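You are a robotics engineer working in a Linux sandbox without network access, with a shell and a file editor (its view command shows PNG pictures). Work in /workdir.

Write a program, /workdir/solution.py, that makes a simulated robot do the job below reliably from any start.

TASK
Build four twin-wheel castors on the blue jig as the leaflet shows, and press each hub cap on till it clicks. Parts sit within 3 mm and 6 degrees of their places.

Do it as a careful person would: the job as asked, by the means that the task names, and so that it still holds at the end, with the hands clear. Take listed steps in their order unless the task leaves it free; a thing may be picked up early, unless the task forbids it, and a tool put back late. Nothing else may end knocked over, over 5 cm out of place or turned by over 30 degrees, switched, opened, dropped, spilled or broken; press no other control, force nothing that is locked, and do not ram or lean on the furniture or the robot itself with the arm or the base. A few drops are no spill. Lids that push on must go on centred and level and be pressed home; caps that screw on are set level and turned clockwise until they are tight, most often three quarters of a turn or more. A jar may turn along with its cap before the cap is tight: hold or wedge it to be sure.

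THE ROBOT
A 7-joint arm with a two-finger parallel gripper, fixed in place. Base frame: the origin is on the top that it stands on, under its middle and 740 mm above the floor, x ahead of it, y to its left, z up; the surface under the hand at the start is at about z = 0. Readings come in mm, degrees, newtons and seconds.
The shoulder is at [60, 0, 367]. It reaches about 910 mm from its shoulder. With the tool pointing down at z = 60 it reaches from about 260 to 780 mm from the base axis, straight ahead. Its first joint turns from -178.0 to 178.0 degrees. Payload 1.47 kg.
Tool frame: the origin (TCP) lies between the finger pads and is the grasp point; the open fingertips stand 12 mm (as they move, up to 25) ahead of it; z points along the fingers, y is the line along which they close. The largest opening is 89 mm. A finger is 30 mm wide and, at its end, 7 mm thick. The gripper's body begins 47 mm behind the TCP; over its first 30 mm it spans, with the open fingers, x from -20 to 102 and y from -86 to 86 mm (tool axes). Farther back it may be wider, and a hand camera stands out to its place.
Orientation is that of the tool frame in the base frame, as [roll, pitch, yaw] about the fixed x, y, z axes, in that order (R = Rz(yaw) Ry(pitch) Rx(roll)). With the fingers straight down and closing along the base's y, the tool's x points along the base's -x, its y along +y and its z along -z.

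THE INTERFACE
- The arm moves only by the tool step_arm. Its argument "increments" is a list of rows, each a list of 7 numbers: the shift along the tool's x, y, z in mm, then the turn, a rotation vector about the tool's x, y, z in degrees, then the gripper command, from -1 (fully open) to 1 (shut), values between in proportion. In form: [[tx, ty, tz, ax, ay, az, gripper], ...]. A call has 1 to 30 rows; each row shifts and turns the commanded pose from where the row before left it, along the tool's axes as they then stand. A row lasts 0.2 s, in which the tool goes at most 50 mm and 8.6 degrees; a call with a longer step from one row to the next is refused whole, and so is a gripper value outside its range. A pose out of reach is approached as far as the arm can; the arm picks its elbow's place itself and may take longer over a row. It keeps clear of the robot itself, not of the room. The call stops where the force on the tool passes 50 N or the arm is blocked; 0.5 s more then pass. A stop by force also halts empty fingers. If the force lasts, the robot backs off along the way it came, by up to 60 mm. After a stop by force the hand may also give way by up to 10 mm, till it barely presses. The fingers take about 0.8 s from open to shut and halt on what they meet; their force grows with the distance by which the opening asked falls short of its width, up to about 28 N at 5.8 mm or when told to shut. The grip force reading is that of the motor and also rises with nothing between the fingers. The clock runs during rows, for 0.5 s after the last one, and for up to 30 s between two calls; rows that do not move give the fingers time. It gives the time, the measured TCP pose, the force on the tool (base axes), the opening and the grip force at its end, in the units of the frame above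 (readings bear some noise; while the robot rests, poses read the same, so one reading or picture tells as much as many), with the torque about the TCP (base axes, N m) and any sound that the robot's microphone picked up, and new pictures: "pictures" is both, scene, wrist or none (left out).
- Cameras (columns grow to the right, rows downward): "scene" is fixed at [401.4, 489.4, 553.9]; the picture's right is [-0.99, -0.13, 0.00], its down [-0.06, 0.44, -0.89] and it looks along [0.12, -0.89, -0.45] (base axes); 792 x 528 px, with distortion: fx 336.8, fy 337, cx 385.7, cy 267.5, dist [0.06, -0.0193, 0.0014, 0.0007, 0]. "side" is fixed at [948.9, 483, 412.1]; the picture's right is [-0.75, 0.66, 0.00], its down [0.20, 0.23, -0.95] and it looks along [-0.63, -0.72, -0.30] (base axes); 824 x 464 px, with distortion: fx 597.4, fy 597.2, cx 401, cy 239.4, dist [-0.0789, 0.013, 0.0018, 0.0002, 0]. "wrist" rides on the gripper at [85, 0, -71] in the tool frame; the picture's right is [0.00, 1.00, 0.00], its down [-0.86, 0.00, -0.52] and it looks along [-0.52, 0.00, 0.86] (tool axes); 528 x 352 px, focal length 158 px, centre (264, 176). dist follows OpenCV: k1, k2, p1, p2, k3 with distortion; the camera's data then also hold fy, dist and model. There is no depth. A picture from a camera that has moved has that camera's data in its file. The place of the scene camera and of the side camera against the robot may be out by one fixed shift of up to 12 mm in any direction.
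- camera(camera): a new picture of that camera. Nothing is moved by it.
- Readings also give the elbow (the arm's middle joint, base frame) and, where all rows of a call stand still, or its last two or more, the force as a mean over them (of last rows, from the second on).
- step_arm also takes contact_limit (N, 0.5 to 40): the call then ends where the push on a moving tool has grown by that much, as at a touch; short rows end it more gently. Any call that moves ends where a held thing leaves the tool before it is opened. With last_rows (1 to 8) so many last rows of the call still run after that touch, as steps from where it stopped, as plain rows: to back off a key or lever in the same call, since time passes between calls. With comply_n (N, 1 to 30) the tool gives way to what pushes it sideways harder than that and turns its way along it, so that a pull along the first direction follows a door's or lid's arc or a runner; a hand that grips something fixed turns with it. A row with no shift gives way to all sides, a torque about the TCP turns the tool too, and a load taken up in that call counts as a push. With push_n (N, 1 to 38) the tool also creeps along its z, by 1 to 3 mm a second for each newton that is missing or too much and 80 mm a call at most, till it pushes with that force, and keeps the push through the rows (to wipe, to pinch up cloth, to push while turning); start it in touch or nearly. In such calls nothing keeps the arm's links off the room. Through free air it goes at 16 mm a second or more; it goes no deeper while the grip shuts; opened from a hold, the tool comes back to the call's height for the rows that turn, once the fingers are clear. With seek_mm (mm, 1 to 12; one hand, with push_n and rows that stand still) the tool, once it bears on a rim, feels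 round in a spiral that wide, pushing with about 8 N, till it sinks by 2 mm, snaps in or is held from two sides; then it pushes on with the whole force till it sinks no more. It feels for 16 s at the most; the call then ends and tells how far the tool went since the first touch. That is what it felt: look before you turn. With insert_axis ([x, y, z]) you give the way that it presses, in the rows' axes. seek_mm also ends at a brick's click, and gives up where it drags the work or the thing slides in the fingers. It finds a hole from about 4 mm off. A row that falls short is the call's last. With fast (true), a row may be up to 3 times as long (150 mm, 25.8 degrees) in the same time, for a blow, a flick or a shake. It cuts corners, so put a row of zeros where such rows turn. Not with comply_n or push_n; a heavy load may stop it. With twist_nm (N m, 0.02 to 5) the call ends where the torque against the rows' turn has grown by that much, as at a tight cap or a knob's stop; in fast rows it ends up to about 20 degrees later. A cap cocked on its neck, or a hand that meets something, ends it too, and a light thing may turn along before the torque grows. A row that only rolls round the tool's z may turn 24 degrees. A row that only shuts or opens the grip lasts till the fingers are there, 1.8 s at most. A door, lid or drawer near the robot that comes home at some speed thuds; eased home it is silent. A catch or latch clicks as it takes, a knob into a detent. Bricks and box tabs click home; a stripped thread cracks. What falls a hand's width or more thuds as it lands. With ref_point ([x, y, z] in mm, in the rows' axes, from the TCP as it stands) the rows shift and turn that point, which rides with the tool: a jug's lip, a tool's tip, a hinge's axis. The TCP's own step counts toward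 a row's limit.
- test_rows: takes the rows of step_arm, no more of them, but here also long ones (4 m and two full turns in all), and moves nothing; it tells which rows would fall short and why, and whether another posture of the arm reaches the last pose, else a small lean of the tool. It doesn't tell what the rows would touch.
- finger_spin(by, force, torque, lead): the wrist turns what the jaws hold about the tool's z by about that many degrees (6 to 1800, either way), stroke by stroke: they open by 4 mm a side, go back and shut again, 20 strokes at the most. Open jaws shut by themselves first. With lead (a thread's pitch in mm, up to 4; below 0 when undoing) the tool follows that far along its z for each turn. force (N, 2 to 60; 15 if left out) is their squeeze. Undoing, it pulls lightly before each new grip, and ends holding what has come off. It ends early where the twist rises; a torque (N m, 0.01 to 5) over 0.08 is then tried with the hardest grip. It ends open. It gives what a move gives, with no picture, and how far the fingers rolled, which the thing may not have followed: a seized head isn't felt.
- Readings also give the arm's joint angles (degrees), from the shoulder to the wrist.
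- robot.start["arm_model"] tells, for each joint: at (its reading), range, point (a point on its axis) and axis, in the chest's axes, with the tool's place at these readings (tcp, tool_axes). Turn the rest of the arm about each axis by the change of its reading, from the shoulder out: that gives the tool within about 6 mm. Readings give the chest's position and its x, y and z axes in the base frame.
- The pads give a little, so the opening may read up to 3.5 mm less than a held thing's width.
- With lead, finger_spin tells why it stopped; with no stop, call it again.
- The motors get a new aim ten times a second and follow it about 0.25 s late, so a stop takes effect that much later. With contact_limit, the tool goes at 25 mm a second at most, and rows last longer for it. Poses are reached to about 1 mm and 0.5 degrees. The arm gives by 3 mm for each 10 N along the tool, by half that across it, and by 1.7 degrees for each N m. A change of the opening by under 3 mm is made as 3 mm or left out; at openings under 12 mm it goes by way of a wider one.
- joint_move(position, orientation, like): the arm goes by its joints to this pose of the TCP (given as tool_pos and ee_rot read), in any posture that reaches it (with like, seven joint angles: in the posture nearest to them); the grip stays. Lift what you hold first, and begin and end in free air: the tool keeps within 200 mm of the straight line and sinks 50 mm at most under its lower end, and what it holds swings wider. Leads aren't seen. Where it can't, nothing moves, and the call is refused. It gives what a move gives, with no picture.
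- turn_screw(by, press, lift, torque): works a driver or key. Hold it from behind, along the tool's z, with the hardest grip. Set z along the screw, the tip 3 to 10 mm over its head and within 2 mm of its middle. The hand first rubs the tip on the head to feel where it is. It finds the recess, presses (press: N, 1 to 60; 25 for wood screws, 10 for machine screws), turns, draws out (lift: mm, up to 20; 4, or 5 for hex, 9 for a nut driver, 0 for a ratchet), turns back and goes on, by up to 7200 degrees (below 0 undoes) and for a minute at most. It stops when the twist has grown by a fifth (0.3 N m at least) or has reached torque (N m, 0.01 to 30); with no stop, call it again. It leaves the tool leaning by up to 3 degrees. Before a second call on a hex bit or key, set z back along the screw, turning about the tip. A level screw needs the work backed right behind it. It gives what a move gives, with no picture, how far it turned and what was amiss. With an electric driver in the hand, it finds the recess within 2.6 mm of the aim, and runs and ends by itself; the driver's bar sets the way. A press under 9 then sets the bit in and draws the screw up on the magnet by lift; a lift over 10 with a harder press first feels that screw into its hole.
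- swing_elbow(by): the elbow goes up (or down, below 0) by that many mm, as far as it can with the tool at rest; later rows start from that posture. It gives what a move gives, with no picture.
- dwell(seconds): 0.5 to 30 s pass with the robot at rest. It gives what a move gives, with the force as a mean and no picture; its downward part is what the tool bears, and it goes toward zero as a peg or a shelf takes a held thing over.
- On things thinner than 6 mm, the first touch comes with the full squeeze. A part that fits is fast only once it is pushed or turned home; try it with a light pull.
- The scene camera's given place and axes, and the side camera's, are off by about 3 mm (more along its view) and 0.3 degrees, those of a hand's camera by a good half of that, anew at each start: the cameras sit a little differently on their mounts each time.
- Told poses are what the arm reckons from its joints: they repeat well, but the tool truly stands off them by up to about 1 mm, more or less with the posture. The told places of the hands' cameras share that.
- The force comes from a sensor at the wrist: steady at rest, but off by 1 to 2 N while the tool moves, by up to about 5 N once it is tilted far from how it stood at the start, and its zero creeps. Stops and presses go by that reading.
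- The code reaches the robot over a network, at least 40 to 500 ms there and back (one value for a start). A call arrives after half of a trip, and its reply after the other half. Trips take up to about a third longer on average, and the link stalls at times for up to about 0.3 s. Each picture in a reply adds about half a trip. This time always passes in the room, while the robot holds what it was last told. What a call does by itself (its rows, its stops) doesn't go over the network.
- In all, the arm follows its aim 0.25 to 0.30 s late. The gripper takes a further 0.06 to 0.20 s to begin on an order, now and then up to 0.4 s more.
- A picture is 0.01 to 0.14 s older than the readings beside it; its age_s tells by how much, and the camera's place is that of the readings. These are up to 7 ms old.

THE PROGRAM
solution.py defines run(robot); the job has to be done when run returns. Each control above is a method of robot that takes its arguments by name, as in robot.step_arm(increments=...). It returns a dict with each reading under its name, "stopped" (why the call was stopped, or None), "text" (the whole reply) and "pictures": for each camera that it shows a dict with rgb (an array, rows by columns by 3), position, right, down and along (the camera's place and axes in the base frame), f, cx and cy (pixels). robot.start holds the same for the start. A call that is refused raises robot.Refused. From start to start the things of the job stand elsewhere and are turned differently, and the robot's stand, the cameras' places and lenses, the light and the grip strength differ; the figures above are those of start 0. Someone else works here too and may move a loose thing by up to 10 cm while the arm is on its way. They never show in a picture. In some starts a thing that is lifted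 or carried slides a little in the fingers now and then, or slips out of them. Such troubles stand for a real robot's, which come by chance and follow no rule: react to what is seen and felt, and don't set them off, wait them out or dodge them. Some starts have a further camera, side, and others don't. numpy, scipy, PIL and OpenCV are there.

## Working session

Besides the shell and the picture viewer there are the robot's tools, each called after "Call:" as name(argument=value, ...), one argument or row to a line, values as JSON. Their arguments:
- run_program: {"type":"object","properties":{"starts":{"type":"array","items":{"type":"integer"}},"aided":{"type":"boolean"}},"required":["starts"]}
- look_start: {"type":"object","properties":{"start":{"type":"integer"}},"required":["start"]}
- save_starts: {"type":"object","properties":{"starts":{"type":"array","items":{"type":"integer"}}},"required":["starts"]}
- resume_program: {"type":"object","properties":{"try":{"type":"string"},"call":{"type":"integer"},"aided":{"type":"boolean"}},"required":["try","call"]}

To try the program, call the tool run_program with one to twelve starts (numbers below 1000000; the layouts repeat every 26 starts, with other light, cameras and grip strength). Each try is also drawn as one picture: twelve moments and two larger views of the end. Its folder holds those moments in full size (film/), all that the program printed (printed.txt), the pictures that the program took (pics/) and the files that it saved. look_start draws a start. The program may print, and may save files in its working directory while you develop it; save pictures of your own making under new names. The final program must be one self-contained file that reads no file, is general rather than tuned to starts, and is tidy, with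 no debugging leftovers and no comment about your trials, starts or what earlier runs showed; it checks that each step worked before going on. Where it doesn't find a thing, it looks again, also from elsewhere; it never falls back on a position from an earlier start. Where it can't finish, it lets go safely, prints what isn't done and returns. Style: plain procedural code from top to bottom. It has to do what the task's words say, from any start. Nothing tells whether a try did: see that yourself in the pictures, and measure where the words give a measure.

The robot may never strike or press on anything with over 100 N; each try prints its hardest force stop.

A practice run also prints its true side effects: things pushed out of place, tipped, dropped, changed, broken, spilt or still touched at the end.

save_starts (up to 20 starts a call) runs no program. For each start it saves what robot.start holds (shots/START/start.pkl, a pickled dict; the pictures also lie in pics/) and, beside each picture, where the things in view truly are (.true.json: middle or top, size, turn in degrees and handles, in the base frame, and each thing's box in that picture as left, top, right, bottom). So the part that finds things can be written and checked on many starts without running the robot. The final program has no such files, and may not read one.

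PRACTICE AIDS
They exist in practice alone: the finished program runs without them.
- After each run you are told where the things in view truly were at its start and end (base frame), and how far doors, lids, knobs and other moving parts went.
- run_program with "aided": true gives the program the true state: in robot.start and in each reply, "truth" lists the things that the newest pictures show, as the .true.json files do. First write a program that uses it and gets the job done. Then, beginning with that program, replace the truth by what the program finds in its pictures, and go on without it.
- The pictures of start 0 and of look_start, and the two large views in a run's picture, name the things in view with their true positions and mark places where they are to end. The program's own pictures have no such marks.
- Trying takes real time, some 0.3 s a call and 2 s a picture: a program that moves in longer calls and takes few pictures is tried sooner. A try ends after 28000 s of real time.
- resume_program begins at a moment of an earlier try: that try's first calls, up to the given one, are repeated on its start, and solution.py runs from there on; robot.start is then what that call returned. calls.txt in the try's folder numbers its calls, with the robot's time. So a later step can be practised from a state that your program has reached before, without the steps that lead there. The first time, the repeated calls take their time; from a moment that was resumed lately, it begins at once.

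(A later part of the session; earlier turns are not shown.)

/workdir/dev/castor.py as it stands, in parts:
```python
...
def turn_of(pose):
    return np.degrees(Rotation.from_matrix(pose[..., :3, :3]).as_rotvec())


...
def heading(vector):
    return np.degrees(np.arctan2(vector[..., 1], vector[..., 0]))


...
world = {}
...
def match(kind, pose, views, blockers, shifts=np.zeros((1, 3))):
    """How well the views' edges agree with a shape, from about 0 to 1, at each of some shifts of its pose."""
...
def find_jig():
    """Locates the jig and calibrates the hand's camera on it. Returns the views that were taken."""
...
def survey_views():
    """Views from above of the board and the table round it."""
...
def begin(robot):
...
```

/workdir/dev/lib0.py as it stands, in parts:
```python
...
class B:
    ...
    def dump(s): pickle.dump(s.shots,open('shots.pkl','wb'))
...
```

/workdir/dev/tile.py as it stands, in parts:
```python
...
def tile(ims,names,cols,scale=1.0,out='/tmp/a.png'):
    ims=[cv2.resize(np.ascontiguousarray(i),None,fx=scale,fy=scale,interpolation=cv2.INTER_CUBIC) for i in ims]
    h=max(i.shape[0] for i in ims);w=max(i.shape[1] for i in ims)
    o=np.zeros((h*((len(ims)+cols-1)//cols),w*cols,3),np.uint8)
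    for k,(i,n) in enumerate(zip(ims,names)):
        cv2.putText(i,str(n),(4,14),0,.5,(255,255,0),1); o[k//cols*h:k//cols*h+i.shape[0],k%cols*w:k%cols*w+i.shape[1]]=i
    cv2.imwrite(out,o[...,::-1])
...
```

```bash
cd /workdir; cat dev/p2_motion.py
```

```text
# ---------------------------------------------------------------- where the arm can go

def arm_at(angles):
    """Tool poses, joint points and joint axes for rows of joint angles."""
    model = world["arm"]
    link = np.tile(frame(world["chest"]), (len(angles), 1, 1))
    points, axes = [], []
    for point, axis, change in zip(model["point"], model["axis"], (angles - model["at"]).T):
        points.append(link[:, :3, :3] @ point + link[:, :3, 3])
        axes.append(link[:, :3, :3] @ axis)
        joint = frame(turn=np.outer(change, unit(axis)))
        joint[:, :3, 3] = point - joint[:, :3, :3] @ point
        link = link @ joint
    tool = frame(model["tcp"])
    tool[:3, :3] = model["tool_axes"].T
    return link @ tool, np.stack(points, axis=1), np.stack(axes, axis=1)


def polar(poses):
    """Tool poses as bearing from the base axis, radius, height, twist against the bearing and lean."""
    offset = poses[..., :2, 3] - BASE_AXIS
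    bearing = heading(offset)
    upright = about("z", -bearing) @ poses @ DOWN
    twist = np.degrees(np.arctan2(upright[..., 1, 0] - upright[..., 0, 1], upright[..., 0, 0] + upright[..., 1, 1]))
    lean = turn_of(upright @ about("z", -twist))
    return np.stack([bearing, length(offset), poses[..., 2, 3], twist, lean[..., 0], lean[..., 1]], axis=-1)


def from_polar(values):
    bearing, radius, height, twist, lean_x, lean_y = np.moveaxis(values, -1, 0)
    zero = 0 * radius
    leaning = frame(np.stack([radius, zero, height], axis=-1), np.stack([lean_x, lean_y, zero], axis=-1))
    return frame((*BASE_AXIS, 0)) @ about("z", bearing) @ leaning @ about("z", twist) @ DOWN


def postures(poses):
    """Elbow-up joint angles for tool poses, and whether each lies well inside the joints' ranges."""
    values = polar(poses)
    angles = np.tile([0.0, 10, 0, 135, 0, 30, 0], (len(poses), 1))
    angles[:, 0], angles[:, 6] = values[:, 0], -values[:, 3]
    low, high = world["arm"]["range"].T + [(5, 5, 5, 35, 10, 10, 10), (-5, -5, -5, -4, -10, -10, -10)]
    ease = np.array([1, 1, 0.1, 1, 1, 1, 1])
    for _ in range(25):
        tool, points, axes = arm_at(angles)
        error = np.hstack([(poses - tool)[:, :3, 3] / 300, np.radians(turn_of(poses @ np.linalg.inv(tool)))])
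        if length(error).max() < 1e-3:
            break
        effect = np.dstack([np.cross(axes, tool[:, None, :3, 3] - points) / 300, axes]) * ease[:, None]
        pull = np.linalg.solve(effect.transpose(0, 2, 1) @ effect + 2e-4 * np.eye(6), error[..., None])
        step = np.degrees(effect @ pull)[..., 0] * ease
        angles = np.clip(angles + step * 25 / np.maximum(np.abs(step).max(axis=1, keepdims=True), 25), low, high)
    return angles, (length(error) < 3e-3) & (np.abs(angles[:, 2]) < 25)


def furniture():
    return [TABLE] + placed([BOARD, LEAFLET, WALL] + SHAPES["jig"], world["bench"]) if "bench" in world else [TABLE]


def obstacles(but=None):
    parts = world["loose"] + sum(world["stacks"], [])
    return STAND + furniture() + [solid for part in parts if part is not but
                                  for solid in placed(SHAPES[part["kind"]], part["pose"])]


def reachable(poses):
    """Which tool poses the arm takes with its wrist, forearm and elbow clear of the room."""
    angles, good = postures(poses)
    points = arm_at(angles)[1]
    elbow, wrist, flange = points[:, 3], points[:, 5], points[:, 6]
    links = np.stack([elbow, (elbow + wrist) / 2, wrist, flange + (flange - poses[:, :3, 3]) / 2], axis=1)
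    return good & (distance_to(furniture() + STAND[:1] + STAND[3:], links, 90.0).min(axis=1) > 62)


def room_for_hand(poses, opening, solids, reach=20.0):
    """Least distance of the hand from the solids at each tool pose; its bulky parts count as 4 mm wider."""
    fine = skin(fingers(opening), 8)
    coarse = skin(PALM + CAMERA_BODY + knuckles(opening), 14)
    return np.minimum(distance_to(solids, carried(poses, fine), reach).min(axis=-1),
                      distance_to(solids, carried(poses, coarse), reach + 4).min(axis=-1) - 4)


def room_for_load(poses, solids, reach=20.0):
    held = world["held"]
    if held is None:
        return np.full(len(poses), reach)
    points = carried(held["pose"], skin(SHAPES[held["kind"]], 6))
    return distance_to(solids, carried(poses, points), reach).min(axis=-1)


def line(start, end, shift=40.0, turn=8.0):
    """Poses along the straight way from one pose to another, no step being longer than asked."""
    way, spin = (end - start)[:3, 3], turn_of(np.linalg.inv(start) @ end)
    count = int(np.ceil(max(length(way) / shift, length(spin) / turn, 1e-3)))
    share = np.arange(1, count + 1) / count
    return frame(np.outer(share, way)) @ start @ frame(turn=np.outer(share, spin))


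def arc(start, end, shift=40.0, turn=8.0):
    """Poses along a way round the base axis on which the last joint never passes its end."""
    first, last = polar(start), polar(end)
    values = first + np.outer(np.linspace(0, 1, 201), last - first)
    values[:, 1] = 1 / np.linspace(1 / first[1], 1 / last[1], 201)
    poses = from_polar(values)
    steps = np.linalg.inv(poses[:-1]) @ poses[1:]
    spent = np.cumsum(np.maximum(length(steps[:, :3, 3]) / shift, length(turn_of(steps)) / turn) + 1e-9)
    marks = np.linspace(0, spent[-1], int(np.ceil(spent[-1])) + 1)[1:]
    return poses[1:][np.minimum(np.searchsorted(spent, marks), 199)]


def gate(pose, height, radii):
    """The pose lifted to a height and brought within a range of radii from the base axis."""
    offset = pose[:2, 3] - BASE_AXIS
    shift = unit(offset) * (np.clip(length(offset), *radii) - length(offset))
    return frame((*shift, max(0, height - pose[2, 3]))) @ pose


def route(start, end, opening):
    """Legs of the lowest clear way between two tool poses: up, across and down. None if there is none."""
    solids = obstacles()
    lowest = min(start[2, 3], end[2, 3])
    for rise, radii in itertools.product((0, 30, 60, 100, 150, 220), ((0, 2000), (270, 660), (340, 580))):
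        first, last = gate(start, lowest + rise, radii), gate(end, lowest + rise, radii)
        legs = [(line, start, first, 2.5), (arc, first, last, 12), (line, last, end, 2.5)]
        for way, begin, finish, margin in (legs[1], legs[0], legs[2]):
            poses = way(begin, finish, 12.0, 5.0)
            if min(room_for_hand(poses, opening, solids).min(), room_for_load(poses, solids).min()) < margin:
                break
        else:
            legs = [way(begin, finish) for way, begin, finish, _ in legs if length(finish - begin).max() > 1e-3]
            if reachable(np.concatenate([[end]] + legs)).all():
                return legs
    return None


# ---------------------------------------------------------------- moving

def take_reply(reply):
    """Notes the readings of a call that may have moved the arm."""
    world["reply"] = reply
    world["tool"] = frame(reply["tool_pos"], Rotation.from_euler("xyz", np.radians(reply["ee_rot"])).as_rotvec(True))
    world["heard"] += str(reply.get("heard", ""))


def follow(poses, **options):
    """Sends the tool through poses. Returns False if a touch that was asked for ended the move."""
    grip = float(np.clip(1 - 2 * world["opening"] / FULL_OPENING, -1, 1))
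    for first in range(0, len(poses), 30):
        chain = np.array([world["aim"], *poses[first:first + 30]])
        steps = np.linalg.inv(chain[:-1]) @ chain[1:]
        rows = [[*step[:3, 3].tolist(), *turn_of(step).tolist(), grip] for step in steps]
        take_reply(world["robot"].step_arm(increments=rows, **options))
        stopped, tool = world["reply"]["stopped"], world["tool"]
        short = "would fall short" in world["reply"] or length((tool - chain[-1])[:3, 3]) > 16
        if stopped or short:
            world["aim"] = tool
            if "contact_limit" in options and "as much as was asked" in str(stopped):
                return False
            raise RuntimeError(f"the arm stopped early ({stopped or 'short of its aim'})")
        world["aim"] = chain[-1]
        if length(np.subtract(world["reply"]["force"], world["rest_force"])) < 1.5:
            error = np.linalg.inv(chain[-1]) @ tool
            world["aim"] = chain[-1] @ frame(0.3 * error[:3, 3], 0.3 * turn_of(error))
    return True


def move(end, shift=40.0, **options):
    return follow(line(world["aim"], end, shift, shift / 5), **options)


def set_opening(opening):
    world["opening"] = opening
    follow([world["aim"]] * 2)


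def take_posture(pose):
    """Goes by the joints to a pose in free air, in the elbow-up posture that the planning assumes."""
    turn = Rotation.from_matrix(pose[:3, :3]).as_euler("xyz", degrees=True)
    take_reply(world["robot"].joint_move(position=pose[:3, 3].tolist(), orientation=turn.tolist(),
                                         like=postures(pose[None])[0][0].tolist()))
    world["aim"] = world["tool"]


def travel(end):
    """Takes the hand and what it holds to a pose by a clear way."""
    legs = route(world["aim"], end, world["reply"]["finger_gap"])
    if legs is None:
        raise RuntimeError("no clear way")
    if legs:
        follow(np.concatenate([[*leg, leg[-1]] for leg in legs]))
    world["rest_force"] = np.array(world["reply"]["force"])
```

```bash
cd /workdir; cat dev/p3_vision.py; cat dev/t_rough.py; cat dev/geo.py; cat dev/tile.py; cat dev/mk.sh
```

```text
# ---------------------------------------------------------------- pictures

def make_view(picture):
    """A picture with its camera's pose and a field that tells the direction and strength of its edges."""
    pose = frame(picture["position"])
    left, _, right = np.linalg.svd(np.array([picture["right"], picture["down"], picture["along"]], float).T)
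    pose[:3, :3] = left @ right
    image = picture["rgb"].astype(np.float32)
    light = np.log(cv2.GaussianBlur(image, (0, 0), 0.6) + 15)
    across, down = cv2.Scharr(light, -1, 1, 0) / 32, cv2.Scharr(light, -1, 0, 1) / 32
    power = (across ** 2 + down ** 2).sum(axis=2)
    field = np.dstack([(across ** 2 - down ** 2).sum(axis=2), 2 * (across * down).sum(axis=2)])
    return {"pose": pose, "image": image, "field": field / (power + 0.05 ** 2)[..., None], "hand": [],
            "focal": np.array([picture["f"], picture.get("fy", picture["f"])]),
            "centre": np.array([picture["cx"], picture["cy"]]), "dist": picture.get("dist", np.zeros(5))}


def look():
    """A view from the hand's camera, with its mount corrected and the hand's own parts noted."""
    view = make_view(world["robot"].camera(camera="wrist")["pictures"]["wrist"])
    view["pose"] = view["pose"] @ world["camera_fix"]
    opening = world["reply"]["finger_gap"]
    view["hand"] = placed(PALM + fingers(opening) + knuckles(opening), world["tool"])
    return view


def project(view, points):
    local = within(view["pose"], points)
    x, y = np.moveaxis(local[..., :2] / np.maximum(local[..., 2:], 1e-3), -1, 0)
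    if np.any(view["dist"]):
        k1, k2, p1, p2, k3 = view["dist"]
        r = np.minimum(x * x + y * y, 3)
        gain = 1 + r * (k1 + r * (k2 + r * k3))
        x, y = x * gain + 2 * p1 * x * y + p2 * (r + 2 * x * x), y * gain + 2 * p2 * x * y + p1 * (r + 2 * y * y)
    return np.stack([x, y], axis=-1) * view["focal"] + view["centre"] - 0.5


def in_picture(view, pixels, border=3):
    return ((pixels > border) & (pixels < np.array(view["image"].shape[1::-1]) - 1 - border)).all(axis=-1)


def sample(image, pixels):
    pixels = np.clip(pixels, -10, 5000).astype(np.float32)
    flat = pixels.reshape(-1, pixels.shape[-2], 2)
    return cv2.remap(image, flat, None, cv2.INTER_LINEAR).reshape(pixels.shape[:-1] + image.shape[2:])


def outline(kind, eye):
    """Points and directions of the edges that a shape shows to an eye, all in the shape's own frame."""
    points, tangents, up = [], [], np.array([0.0, 0, 1])
    for solid in SHAPES[kind]:
        half, fillet, spot = solid["half"], solid["fillet"], within(solid["pose"], eye)
        edges = []
        if solid["round"]:
            outward = circle(half[0], 3)
            along = np.cross(up, outward)
            for end in (-1, 1):
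                core = outward * (half[0] - fillet) + end * up * (half[2] - fillet)
                normal = unit(np.cross(along, spot - core))
                normal *= np.sign(np.sum(normal * outward, axis=1))[:, None]
                keep = (end * normal[:, 2] > 0) | (fillet == 0)
                edges.append(((core + fillet * normal)[keep], along[keep]))
            opening = np.degrees(np.arccos(half[0] / max(length(spot[:2]), half[0])))
            heights = np.arange(fillet + 1.5 - half[2], half[2] - fillet, 3) if opening else np.zeros(0)
            for angle in np.radians(heading(spot) + np.array([-opening, opening])):
                side = half * (np.cos(angle), np.sin(angle), 0) + np.outer(heights, up)
                edges.append((side, np.broadcast_to(up, side.shape)))
        else:
            for turn in about("z", np.arange(0, 360, 90))[:, :3, :3]:
                rim = grid(np.arange(4 - half[0], half[0], 6), [half[1]], [half[2]])
                edges.append((rim @ turn.T, np.broadcast_to(turn[:, 0], rim.shape)))
        for edge, along in edges:
            points.append(carried(solid["pose"], edge))
            tangents.append(along @ solid["pose"][:3, :3].T)
    for centre, radius in MARKS[kind]:
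        outward = circle(radius, 3)
        points.append(outward * radius + centre)
        tangents.append(np.cross(up, outward))
    points, tangents = np.vstack(points), np.vstack(tangents)
    seen = ~hidden_by(SHAPES[kind], eye, points)
    return points[seen], tangents[seen]


def expected_edges(kind, pose, view, blockers):
    """The edges of a shape that a view should show: points, their pixels and the pixels' normals."""
    eye = view["pose"][:3, 3]
    points, tangents = outline(kind, within(pose, eye))
    points, tangents = carried(pose, points), tangents @ pose[:3, :3].T
    pixels = project(view, points)
    normals = unit(project(view, points + 0.2 * tangents) - pixels)[:, ::-1] * (1, -1)
    seen = in_picture(view, pixels) & ~hidden_by(view["hand"] + blockers, eye, points)
    return points[seen], pixels[seen], normals[seen]


def match(kind, pose, views, blockers, shifts=np.zeros((1, 3))):
    """How well the views' edges agree with a shape, from about 0 to 1, at each of some shifts of its pose."""
    total, count = np.zeros(len(shifts)), 0
    for view in views:
        points, _, normals = expected_edges(kind, pose, view, blockers)
        if len(points):
            field = sample(view["field"], project(view, points + shifts[:, None]))
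            double = np.column_stack([normals[:, 0] ** 2 - normals[:, 1] ** 2, 2 * normals[:, 0] * normals[:, 1]])
            total += np.sum(field * double, axis=(1, 2))
            count += len(points)
    return total / (count + 8)


def edge_misses(kind, pose, view, blockers, reach):
    """For each expected edge point: how it moves its pixel, how far off the picture's edge lies, a weight."""
    points, pixels, normals = expected_edges(kind, pose, view, blockers)
    if not len(points):
        return points, points, np.zeros(0), np.zeros(0)
    offsets = np.arange(-reach, reach + 0.01, 0.25)
    sideways = normals[:, None, ::-1] * (1, -1)
    probes = pixels[:, None] + np.arange(-reach - 0.75, reach + 0.76, 0.25)[:, None] * normals[:, None]
    colours = sum(sample(view["image"], probes + side * sideways) for side in (-1, 0, 1)) / 3
    contrast = length(colours[:, 6:] - colours[:, :-6])
    peak = (contrast >= np.roll(contrast, 1, axis=1)) & (contrast >= np.roll(contrast, -1, axis=1))
    peak[:, [0, -1]] = False
    merit = peak * contrast * np.exp(-0.5 * (1.5 * offsets / reach) ** 2)
    best, rows = np.clip(merit.argmax(axis=1), 1, len(offsets) - 2), np.arange(len(points))
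    before, top, after = (contrast[rows, best + step] for step in (-1, 0, 1))
    miss = offsets[best] + 0.25 * np.clip((after - before) / np.maximum(4 * top - 2 * (before + after), 1e-6), -1, 1)
    strength = (top / (colours.mean(axis=(1, 2)) + 15)) ** 2
    weight = peak.any(axis=1) * strength / (strength + 0.15 ** 2) / (1 + (3 * miss / reach) ** 2)
    lever = np.stack([np.sum((project(view, points + 0.1 * axis) - pixels) * normals, axis=1) / 0.1
                      for axis in np.eye(3)], axis=1)
    return points, lever, miss, weight


def effect_of_nudge(pivot, points, lever):
    """How shifts and turns along the pivot's axes move edge pixels."""
    return np.hstack([lever @ pivot[:3, :3], np.radians(np.cross(points - pivot[:3, 3], lever) @ pivot[:3, :3])])


def refine(kind, pose, views, blockers, spread, axes=np.eye(4), reaches=(3, 2.5, 2, 1.5, 1.5, 1.5)):
    """Fits a shape's pose to the views' edges; spread tells how far it may shift and turn along the axes."""
    pivot = axes.copy()
    pivot[:3, 3] = carried(pose, SHAPES[kind][0]["pose"][:3, 3])[0]
    rest, change = np.linalg.inv(pivot) @ pose, np.zeros(6)
    stiffness = 1 / np.square(np.maximum(spread, 1e-4))
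    for reach in reaches:
        normal, pull = np.diag(stiffness), -stiffness * change
        for view in views:
            points, lever, miss, weight = edge_misses(kind, pose, view, blockers, reach)
            effect = effect_of_nudge(pivot @ frame(change[:3]), points, lever)
            normal, pull = normal + (effect.T * weight) @ effect, pull + (effect.T * weight) @ miss
        change = change + np.linalg.solve(normal, pull)
        pose = pivot @ frame(change[:3], change[3:]) @ rest
    return pose


def best_match(kind, poses, views, blockers, shifts):
    """Score and pose of the best of some poses, each tried at all the shifts."""
    scores = np.array([match(kind, pose, views, blockers, shifts) for pose in poses])
    which, shift = np.unravel_index(scores.argmax(), scores.shape)
    return scores.max(), frame(shifts[shift]) @ poses[which]


def level_shifts(reach, step):
    steps = np.arange(-int(reach / step), int(reach / step) + 1) * step
    return grid(steps, steps, [0])


def viewpoint(target, distance, twists=range(-150, 151, 30)):
    """Tool pose from which the hand's camera sees a point well, from about that far; None if there is none."""
    twist, pitch, angle = grid(twists, (-30, -15, 0, 15, 30, 45), (5, 20, 35)).T
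    bearing = heading(target[:2] - BASE_AXIS)
    poses = about("z", bearing + twist) @ DOWN @ about("y", pitch)
    sight = (poses @ about("y", -angle))[:, :3, 2]
    eyes = target - distance * sight
    poses[:, :3, 3] = eyes - poses[:, :3, :3] @ CAMERA_MOUNT[:3, 3]
    change = np.abs(polar(poses)[:, 3] - polar(world["aim"])[3])
    cost = np.abs(pitch - angle) + 0.3 * np.abs(pitch) + 0.3 * angle + 0.1 * change
    good = reachable(poses) & (room_for_hand(poses, FULL_OPENING, obstacles()) > 15)
    for index in np.argsort(cost):
        if good[index] and not hidden_by(STAND + furniture()[1:3], eyes[index], target[None] + (0, 0, 1))[0]:
            return poses[index]
    return None


# ---------------------------------------------------------------- finding the jig

def rough_bench(views):
    """The bench frame from where the views show a blue square amid a wooden board, or None."""
    step, size = 5, 400
    spots = np.dstack([*np.meshgrid(*[(np.arange(size) - size / 2) * step] * 2), np.full((size, size), 17.0)])
    votes, seen = np.zeros((size, size, 2), np.float32), np.zeros((size, size, 1), np.float32)
    for view in views:
        pixels = project(view, spots)
        visible = in_picture(view, pixels) & (length(spots[..., :2]) < 900)
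        red, green, blue = np.moveaxis(np.log(sample(view["image"], pixels) + 10), -1, 0)
        if visible.any():
            warmth = red - blue - np.median((red - blue)[visible])
            teal = green - blue - np.median((green - blue)[visible]) > -0.1
            votes += np.dstack([(warmth < -0.35) & ~teal, (warmth > 0.25) & (warmth < 1.0)]) * visible[..., None]
            seen += visible[..., None]
    votes /= np.maximum(seen, 1)
    best, bench = 0.12, None
    for yaw in range(0, 180, 3):
        turned = cv2.warpAffine(votes, cv2.getRotationMatrix2D((size / 2, size / 2), yaw, 1), (size, size))
        blue = cv2.blur(turned[..., 0], (int(2 * JIG_HALF / step) + 1,) * 2)
        score = blue * cv2.blur(turned[..., 1], tuple(int(2 * half / step) + 1 for half in BOARD_HALF))
        if score.max() > best:
            best, bench = score.max(), about("z", yaw) @ frame((*spots.reshape(-1, 3)[score.argmax(), :2], 0))
    if bench is not None and bench[:2, 0] @ (bench[:2, 3] - BASE_AXIS) < 0:
        bench = bench @ about("z", 180)
    return bench


def calibrate(views):
    """Fits the jig's place together with the small error in the mount of the hand's camera."""
    stiffness = 1 / np.square([20, 20, 1e-4, 1e-4, 1e-4, 5, 2, 2, 2, 0.2, 0.2, 0.2])
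    told, change, bench = [view["pose"] for view in views], np.zeros(12), world["bench"]
    for reach in (4, 4, 3, 2, 2, 1.5, 1.5):
        normal, pull = np.diag(stiffness), -stiffness * change
        for view in views:
            points, lever, miss, weight = edge_misses("jig", world["bench"], view, STAND, reach)
            effect = np.hstack([effect_of_nudge(bench, points, lever), -effect_of_nudge(view["pose"], points, lever)])
            normal, pull = normal + 0.1 * (effect.T * weight) @ effect, pull + 0.1 * (effect.T * weight) @ miss
        change = change + np.linalg.solve(normal, pull)
        world["bench"], world["camera_fix"] = bench @ frame(change[:3], change[3:6]), frame(change[6:9], change[9:])
        for view, pose in zip(views, told):
            view["pose"] = pose @ world["camera_fix"]


def find_jig():
    """Locates the jig and calibrates the hand's camera on it. Returns the views that were taken."""
    views = [make_view(picture) for picture in world["robot"].start["pictures"].values()]
    move(gate(world["aim"], 360, (330, 420)))
    for bearing in (None, 0, -50, 50, -100, 100):
        if bearing is not None:
            take_posture(from_polar(np.array([bearing, 380, 360, 0, 0, 0])))
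            views.append(look())
        bench = rough_bench(views)
        if bench is None:
            continue
        world["bench"], middle = bench, bench[:3, 3] + (0, 0, JIG_TOP)
        take_posture(from_polar(np.array([heading(middle[:2] - BASE_AXIS), 380, 360, 0, 0, 0])))
        close = []
        for twists in ((-120, -90, -60), (-30, 0, 30), (60, 90, 120)):
            travel(viewpoint(middle, 240, twists))
            close.append(look())
        turned = bench @ about("z", np.arange(-6, 6.1, 1))
        _, world["bench"] = best_match("jig", turned, close, STAND, level_shifts(30, 2))
        calibrate(close)
        if match("jig", world["bench"], close, STAND)[0] > 0.45:
            return close
        del world["bench"]
        views += close
    raise RuntimeError("the jig was not found")


def survey_views():
    """Views from above of the board and the table round it."""
    views = []
    for along, across in ((-360, 30), (-330, -170), (-110, -170), (-130, 30), (130, 30), (110, -170), (330, -170), (360, 30)):
        target = carried(world["bench"], (across, along, BOARD_TOP))[0]
        pose = viewpoint(gate(frame(target), 0, (150, 720))[:3, 3], 240)
        if pose is not None:
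            travel(pose)
            views.append(look())
    return views


def begin(robot):
    start = robot.start
    world.clear()
    world.update(robot=robot, arm={key: np.array(value) for key, value in start["arm_model"].items()},
                 chest=start["chest position"], camera_fix=np.eye(4), opening=FULL_OPENING, held=None, heard="",
                 loose=[], stacks=[[] for _ in POCKETS], rest_force=np.zeros(3))
    take_reply(start)
    world["aim"] = world["tool"]
from castor import *
import geo,time
class R: pass
for i in range(26):
    r=R(); r.start=geo.load(i); begin(r); t=time.time()
    out=[]
    for cams in (('scene','wrist','side'),('scene','wrist'),('scene',)):
        b=rough_bench([make_view(r.start['pictures'][c]) for c in cams]); out.append(None if b is None else (*b[:2,3].round().astype(int).tolist(),int(round(heading(b[:3,0])))))
    print(i,out,round(time.time()-t,1),end=' | ' if i%2==0 else '\n')
import numpy as np, cv2, pickle, json
def load(i): return pickle.load(open(f'/workdir/shots/{i}/start.pkl','rb'))
def truth(i):
    out={}
    for c in ('scene','side','wrist'):
        for t in json.load(open(f'/workdir/shots/{i}/pics/000_{c}.true.json'))['things']:
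            out[(t['name'],tuple(t['centre']))]=t
    return list(out.values())
def axes(p):
    A=np.array([p['right'],p['down'],p['along']],float)
    u,s,vt=np.linalg.svd(A); return u@vt
def proj(p,X):
    X=np.asarray(X,float)
    c=(X-np.asarray(p['position']))@axes(p).T
    z=np.maximum(c[...,2],1e-3)
    x,y=c[...,0]/z,c[...,1]/z
    if 'dist' in p:
        k1,k2,p1,p2,k3=p['dist']; r=x*x+y*y; g=1+k1*r+k2*r*r+k3*r**3
        x,y=x*g+2*p1*x*y+p2*(r+2*x*x),y*g+p1*(r+2*y*y)+2*p2*x*y
    return np.stack([p['f']*x+p['cx'],p.get('fy',p['f'])*y+p['cy']],-1)
def ray(p,uv):
    uv=np.asarray(uv,float).reshape(-1,1,2)
    K=np.array([[p['f'],0,p['cx']],[0,p.get('fy',p['f']),p['cy']],[0,0,1]])
    n=cv2.undistortPoints(uv,K,np.asarray(p.get('dist',np.zeros(5)),float)).reshape(-1,2)
    d=np.c_[n,np.ones(len(n))]@axes(p); return d/np.linalg.norm(d,axis=1,keepdims=True)
def hit(p,uv,z):
    d=ray(p,uv); o=np.asarray(p['position']); return o+d*((z-o[2])/d[:,2])[:,None]
def ortho(p,x0,x1,y0,y1,z,s=1.0):
    xs=np.arange(x0,x1,1/s); ys=np.arange(y1,y0,-1/s)
    X,Y=np.meshgrid(xs,ys); uv=proj(p,np.stack([X,Y,np.full_like(X,z)],-1)).astype(np.float32)
    return cv2.remap(p['rgb'],uv[...,0],uv[...,1],cv2.INTER_CUBIC)
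def grid(im,x0,x1,y0,y1,s,step=50):
    im=im.copy()
    for x in range(int(np.ceil(x0/step)*step),int(x1),step):
        u=int(round((x-x0)*s)); im[:,u]=(im[:,u]*0.6+np.array([0,255,0])*0.4); cv2.putText(im,str(x),(u+2,12),0,0.4,(255,255,0),1)
    for y in range(int(np.ceil(y0/step)*step)+0,int(y1),step):
        v=min(int(round((y1-y)*s)),im.shape[0]-1); im[v]=(im[v]*0.6+np.array([0,255,0])*0.4); cv2.putText(im,str(y),(2,v-2),0,0.4,(255,255,0),1)
    return im
def save(n,im): cv2.imwrite(n,np.ascontiguousarray(im[...,::-1]))
import sys,pickle,numpy as np,cv2
def tile(ims,names,cols,scale=1.0,out='/tmp/a.png'):
    ims=[cv2.resize(np.ascontiguousarray(i),None,fx=scale,fy=scale,interpolation=cv2.INTER_CUBIC) for i in ims]
    h=max(i.shape[0] for i in ims);w=max(i.shape[1] for i in ims)
    o=np.zeros((h*((len(ims)+cols-1)//cols),w*cols,3),np.uint8)
    for k,(i,n) in enumerate(zip(ims,names)):
        cv2.putText(i,str(n),(4,14),0,.5,(255,255,0),1); o[k//cols*h:k//cols*h+i.shape[0],k%cols*w:k%cols*w+i.shape[1]]=i
    cv2.imwrite(out,o[...,::-1])
if __name__=='__main__':
    s=pickle.load(open(sys.argv[1],'rb')); ns=sys.argv[4:] or list(s)
    tile([s[n]['rgb'] for n in ns],ns,int(sys.argv[2]),float(sys.argv[3]))
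#!/bin/sh
cd /workdir/dev; cat p[0-9]_*.py > castor.py
```

View /workdir/start0/pics/000_scene.png

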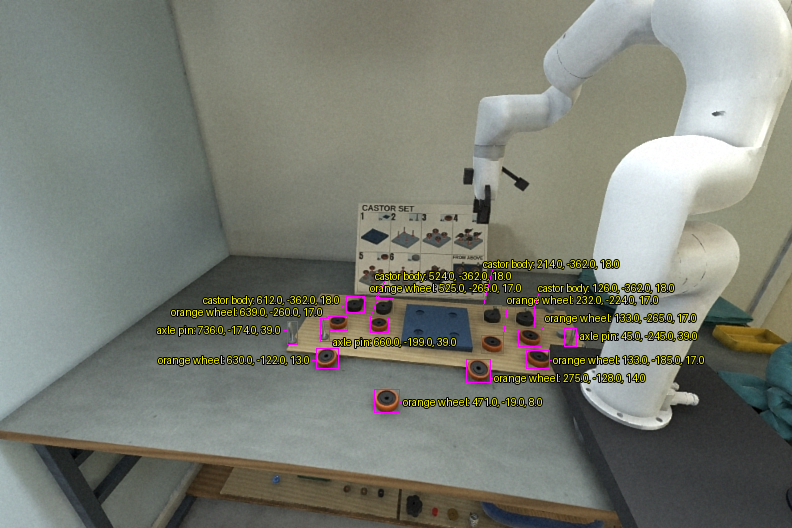

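```bash
cd /workdir; cat > solution.py <<'EOF'
import sys, pickle, time
sys.path.insert(0,'/workdir/dev')
import numpy as np
import castor as C
def run(robot):
    raw=[]
    cam=robot.camera
    class W:
        start=robot.start
        def __getattr__(s,n): return getattr(robot,n)
        def camera(s,**k):
            r=cam(**k); raw.append(dict(pic=r['pictures']['wrist'],tool=C.world['tool'].copy(),gap=C.world['reply']['finger_gap'],truth=r.get('truth'))); return r
    C.begin(W())
    t=time.process_time()
    try:
        close=C.find_jig()
        print('bench',C.world['bench'][:2,3].round(1),C.heading(C.world['bench'][:3,0]).round(2),'fix',C.world['camera_fix'][:3,3].round(2),C.turn_of(C.world['camera_fix']).round(2),'match',C.match('jig',C.world['bench'],close,C.STAND).round(2))
        v=C.survey_views()
        print(len(v),'views; time',C.world['reply']['time'],'cpu',round(time.process_time()-t,1))
    finally:
        pickle.dump(dict(raw=raw,bench=C.world.get('bench'),fix=C.world['camera_fix'],start=dict(robot.start)),open('survey.pkl','wb'))
EOF
dev/mk.sh; python -c "import sys; sys.path.insert(0,'dev'); import castor"
```

```text
(no output)
```

```bash
cd /workdir; cat solution.py | head -30; ls -la dev/castor.py
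```

```text
import sys, pickle, time
sys.path.insert(0,'/workdir/dev')
import numpy as np
import castor as C
def run(robot):
    raw=[]
    cam=robot.camera
    class W:
        start=robot.start
        def __getattr__(s,n): return getattr(robot,n)
        def camera(s,**k):
            r=cam(**k); raw.append(dict(pic=r['pictures']['wrist'],tool=C.world['tool'].copy(),gap=C.world['reply']['finger_gap'],truth=r.get('truth'))); return r
    C.begin(W())
    t=time.process_time()
    try:
        close=C.find_jig()
        print('bench',C.world['bench'][:2,3].round(1),C.heading(C.world['bench'][:3,0]).round(2),'fix',C.world['camera_fix'][:3,3].round(2),C.turn_of(C.world['camera_fix']).round(2),'match',C.match('jig',C.world['bench'],close,C.STAND).round(2))
        v=C.survey_views()
        print(len(v),'views; time',C.world['reply']['time'],'cpu',round(time.process_time()-t,1))
    finally:
        pickle.dump(dict(raw=raw,bench=C.world.get('bench'),fix=C.world['camera_fix'],start=dict(robot.start)),open('survey.pkl','wb'))
-rw-r--r-- 1 agent agent 32133 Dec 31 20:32 dev/castor.py
```

Call:
run_program(
  starts=[0,3],
)

```text
start 0: the program ran to its end; ended at 39 s after 24 calls; force stops 0; side effects: none; picture: runs/010_start0/film.png
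truly, at the start (base frame, mm): axle pin middle [660.0, -199.0, 39.0], turned 86.0 degrees; orange wheel middle [471.0, -19.0, 8.0], turned -176.0 degrees; orange wheel middle [525.0, -265.0, 17.0], turned 180.0 degrees; castor body middle [524.0, -362.0, 18.0], turned -180.0 degrees; axle pin middle [45.0, -185.0, 39.0], turned 180.0 degrees; orange wheel middle [275.0, -128.0, 14.0], turned -176.0 degrees; orange wheel middle [232.0, -224.0, 17.0], turned 139.0 degrees; castor body middle [214.0, -362.0, 18.0], turned -180.0 degrees; axle pin middle [736.0, -174.0, 39.0], turned -100.0 degrees; orange wheel middle [630.0, -122.0, 13.0], turned -56.0 degrees; orange wheel middle [639.0, -260.0, 17.0], turned 103.0 degrees; castor body middle [612.0, -362.0, 18.0], turned -180.0 degrees; axle pin middle [45.0, -245.0, 39.0], turned 180.0 degrees; orange wheel middle [133.0, -185.0, 17.0], turned 180.0 degrees; orange wheel middle [133.0, -265.0, 17.0], turned 180.0 degrees; castor body middle [126.0, -362.0, 18.0], turned -180.0 degrees
truly, at the end (base frame, mm): axle pin middle [660.0, -199.0, 39.0], turned 86.0 degrees; orange wheel middle [471.0, -19.0, 8.0], turned -176.0 degrees; orange wheel middle [525.0, -265.0, 17.0], turned 180.0 degrees; castor body middle [524.0, -362.0, 18.0], turned -180.0 degrees; axle pin middle [45.0, -185.0, 39.0], turned 180.0 degrees; orange wheel middle [275.0, -128.0, 14.0], turned -176.0 degrees; orange wheel middle [232.0, -224.0, 17.0], turned 139.0 degrees; castor body middle [214.0, -362.0, 18.0], turned -180.0 degrees; axle pin middle [736.0, -174.0, 39.0], turned -100.0 degrees; orange wheel middle [630.0, -122.0, 13.0], turned -56.0 degrees; orange wheel middle [639.0, -260.0, 17.0], turned 103.0 degrees; castor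 body middle [612.0, -362.0, 18.0], turned -180.0 degrees; axle pin middle [45.0, -245.0, 39.0], turned 180.0 degrees; orange wheel middle [133.0, -185.0, 17.0], turned 180.0 degrees; orange wheel middle [133.0, -265.0, 17.0], turned 180.0 degrees; castor body middle [126.0, -362.0, 18.0], turned -180.0 degrees
bench [ 370.6 -280.6] -90.15 fix [-0.16  1.02 -1.87] [-0.01  0.01  0.  ] match [0.8]
8 views; time 38.1 cpu 1.6

start 3: the program ran to its end; ended at 36 s after 24 calls; force stops 0; side effects: none; picture: runs/010_start3/film.png
truly, at the start (base frame, mm): axle pin middle [144.0, 501.0, 39.0], turned -24.0 degrees; orange wheel middle [166.0, 313.0, 17.0], turned 150.0 degrees; orange wheel middle [276.0, 325.0, 17.0], turned -36.0 degrees; castor body middle [362.0, 324.0, 18.0], turned -90.0 degrees; axle pin middle [185.0, -155.0, 39.0], turned -90.0 degrees; orange wheel middle [191.0, 29.0, 17.0], turned -144.0 degrees; orange wheel middle [265.0, 15.0, 17.0], turned -90.0 degrees; castor body middle [362.0, 14.0, 18.0], turned -90.0 degrees; axle pin middle [245.0, 522.0, 39.0], turned -145.0 degrees; orange wheel middle [135.0, 430.0, 15.0], turned -7.0 degrees; orange wheel middle [234.0, 449.0, 17.0], turned 145.0 degrees; castor body middle [334.0, 421.0, 18.0], turned -171.0 degrees; axle pin middle [245.0, -155.0, 39.0], turned -90.0 degrees; orange wheel middle [185.0, -67.0, 17.0], turned -90.0 degrees; orange wheel middle [265.0, -67.0, 17.0], turned -90.0 degrees; castor body middle [362.0, -74.0, 18.0], turned -90.0 degrees
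truly, at the end (base frame, mm): axle pin middle [144.0, 501.0, 39.0], turned -24.0 degrees; orange wheel middle [166.0, 313.0, 17.0], turned 150.0 degrees; orange wheel middle [276.0, 325.0, 17.0], turned -36.0 degrees; castor body middle [362.0, 324.0, 18.0], turned -90.0 degrees; axle pin middle [185.0, -155.0, 39.0], turned -90.0 degrees; orange wheel middle [191.0, 29.0, 17.0], turned -144.0 degrees; orange wheel middle [265.0, 15.0, 17.0], turned -90.0 degrees; castor body middle [362.0, 14.0, 18.0], turned -90.0 degrees; axle pin middle [245.0, 522.0, 39.0], turned -145.0 degrees; orange wheel middle [135.0, 430.0, 15.0], turned -7.0 degrees; orange wheel middle [234.0, 449.0, 17.0], turned 145.0 degrees; castor body middle [334.0, 421.0, 18.0], turned -171.0 degrees; axle pin middle [245.0, -155.0, 39.0], turned -90.0 degrees; orange wheel middle [185.0, -67.0, 17.0], turned -90.0 degrees; orange wheel middle [265.0, -67.0, 17.0], turned -90.0 degrees; castor body middle [362.0, -74.0, 18.0], turned -90.0 degrees
bench [280.1 169.7] 0.08 fix [ 0.25  2.27 -3.79] [-0.02  0.01  0.  ] match [0.83]
8 views; time 35.5 cpu 1.7
```

```bash
cd /workdir/dev; cat > sv.py <<'EOF'
import sys,pickle,glob,tile
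def path(s): return sorted(glob.glob(f'/workdir/runs/*_start{s}/survey.pkl'))[-1]
def load(s): return pickle.load(open(path(s),'rb'))
if __name__=='__main__':
    d=load(int(sys.argv[1]))
    tile.tile([r['pic']['rgb'] for r in d['raw']],range(99),3,1.0)
EOF
python sv.py 0
```

```text
(no output)
```

View /tmp/a.png

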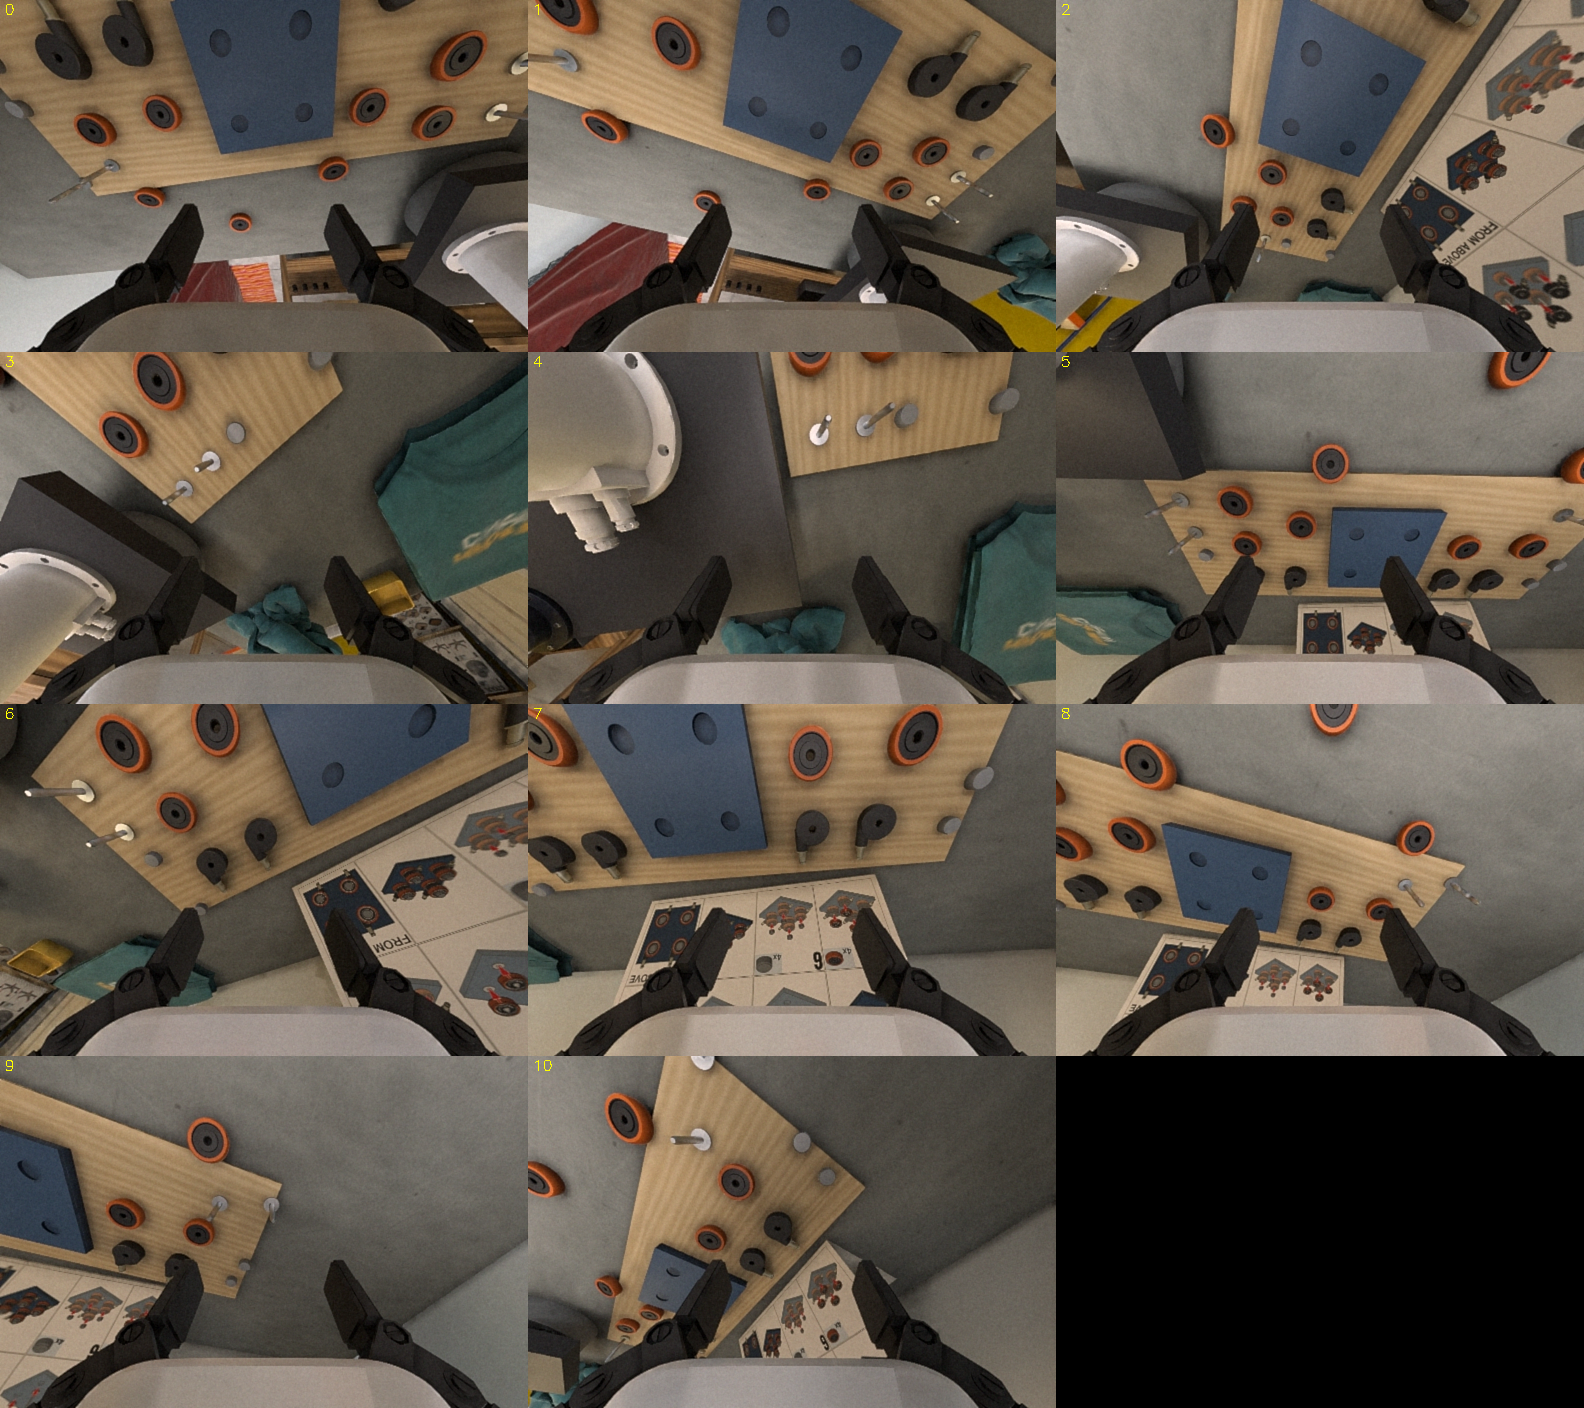

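```bash
cd /workdir/dev; python - <<'EOF'
s=open('p3_vision.py').read()
s=s.replace("(5, 20, 35)).T","(15, 25, 35)).T")
open('p3_vision.py','w').write(s)
EOF
./mk.sh
```

```text
(no output)
```

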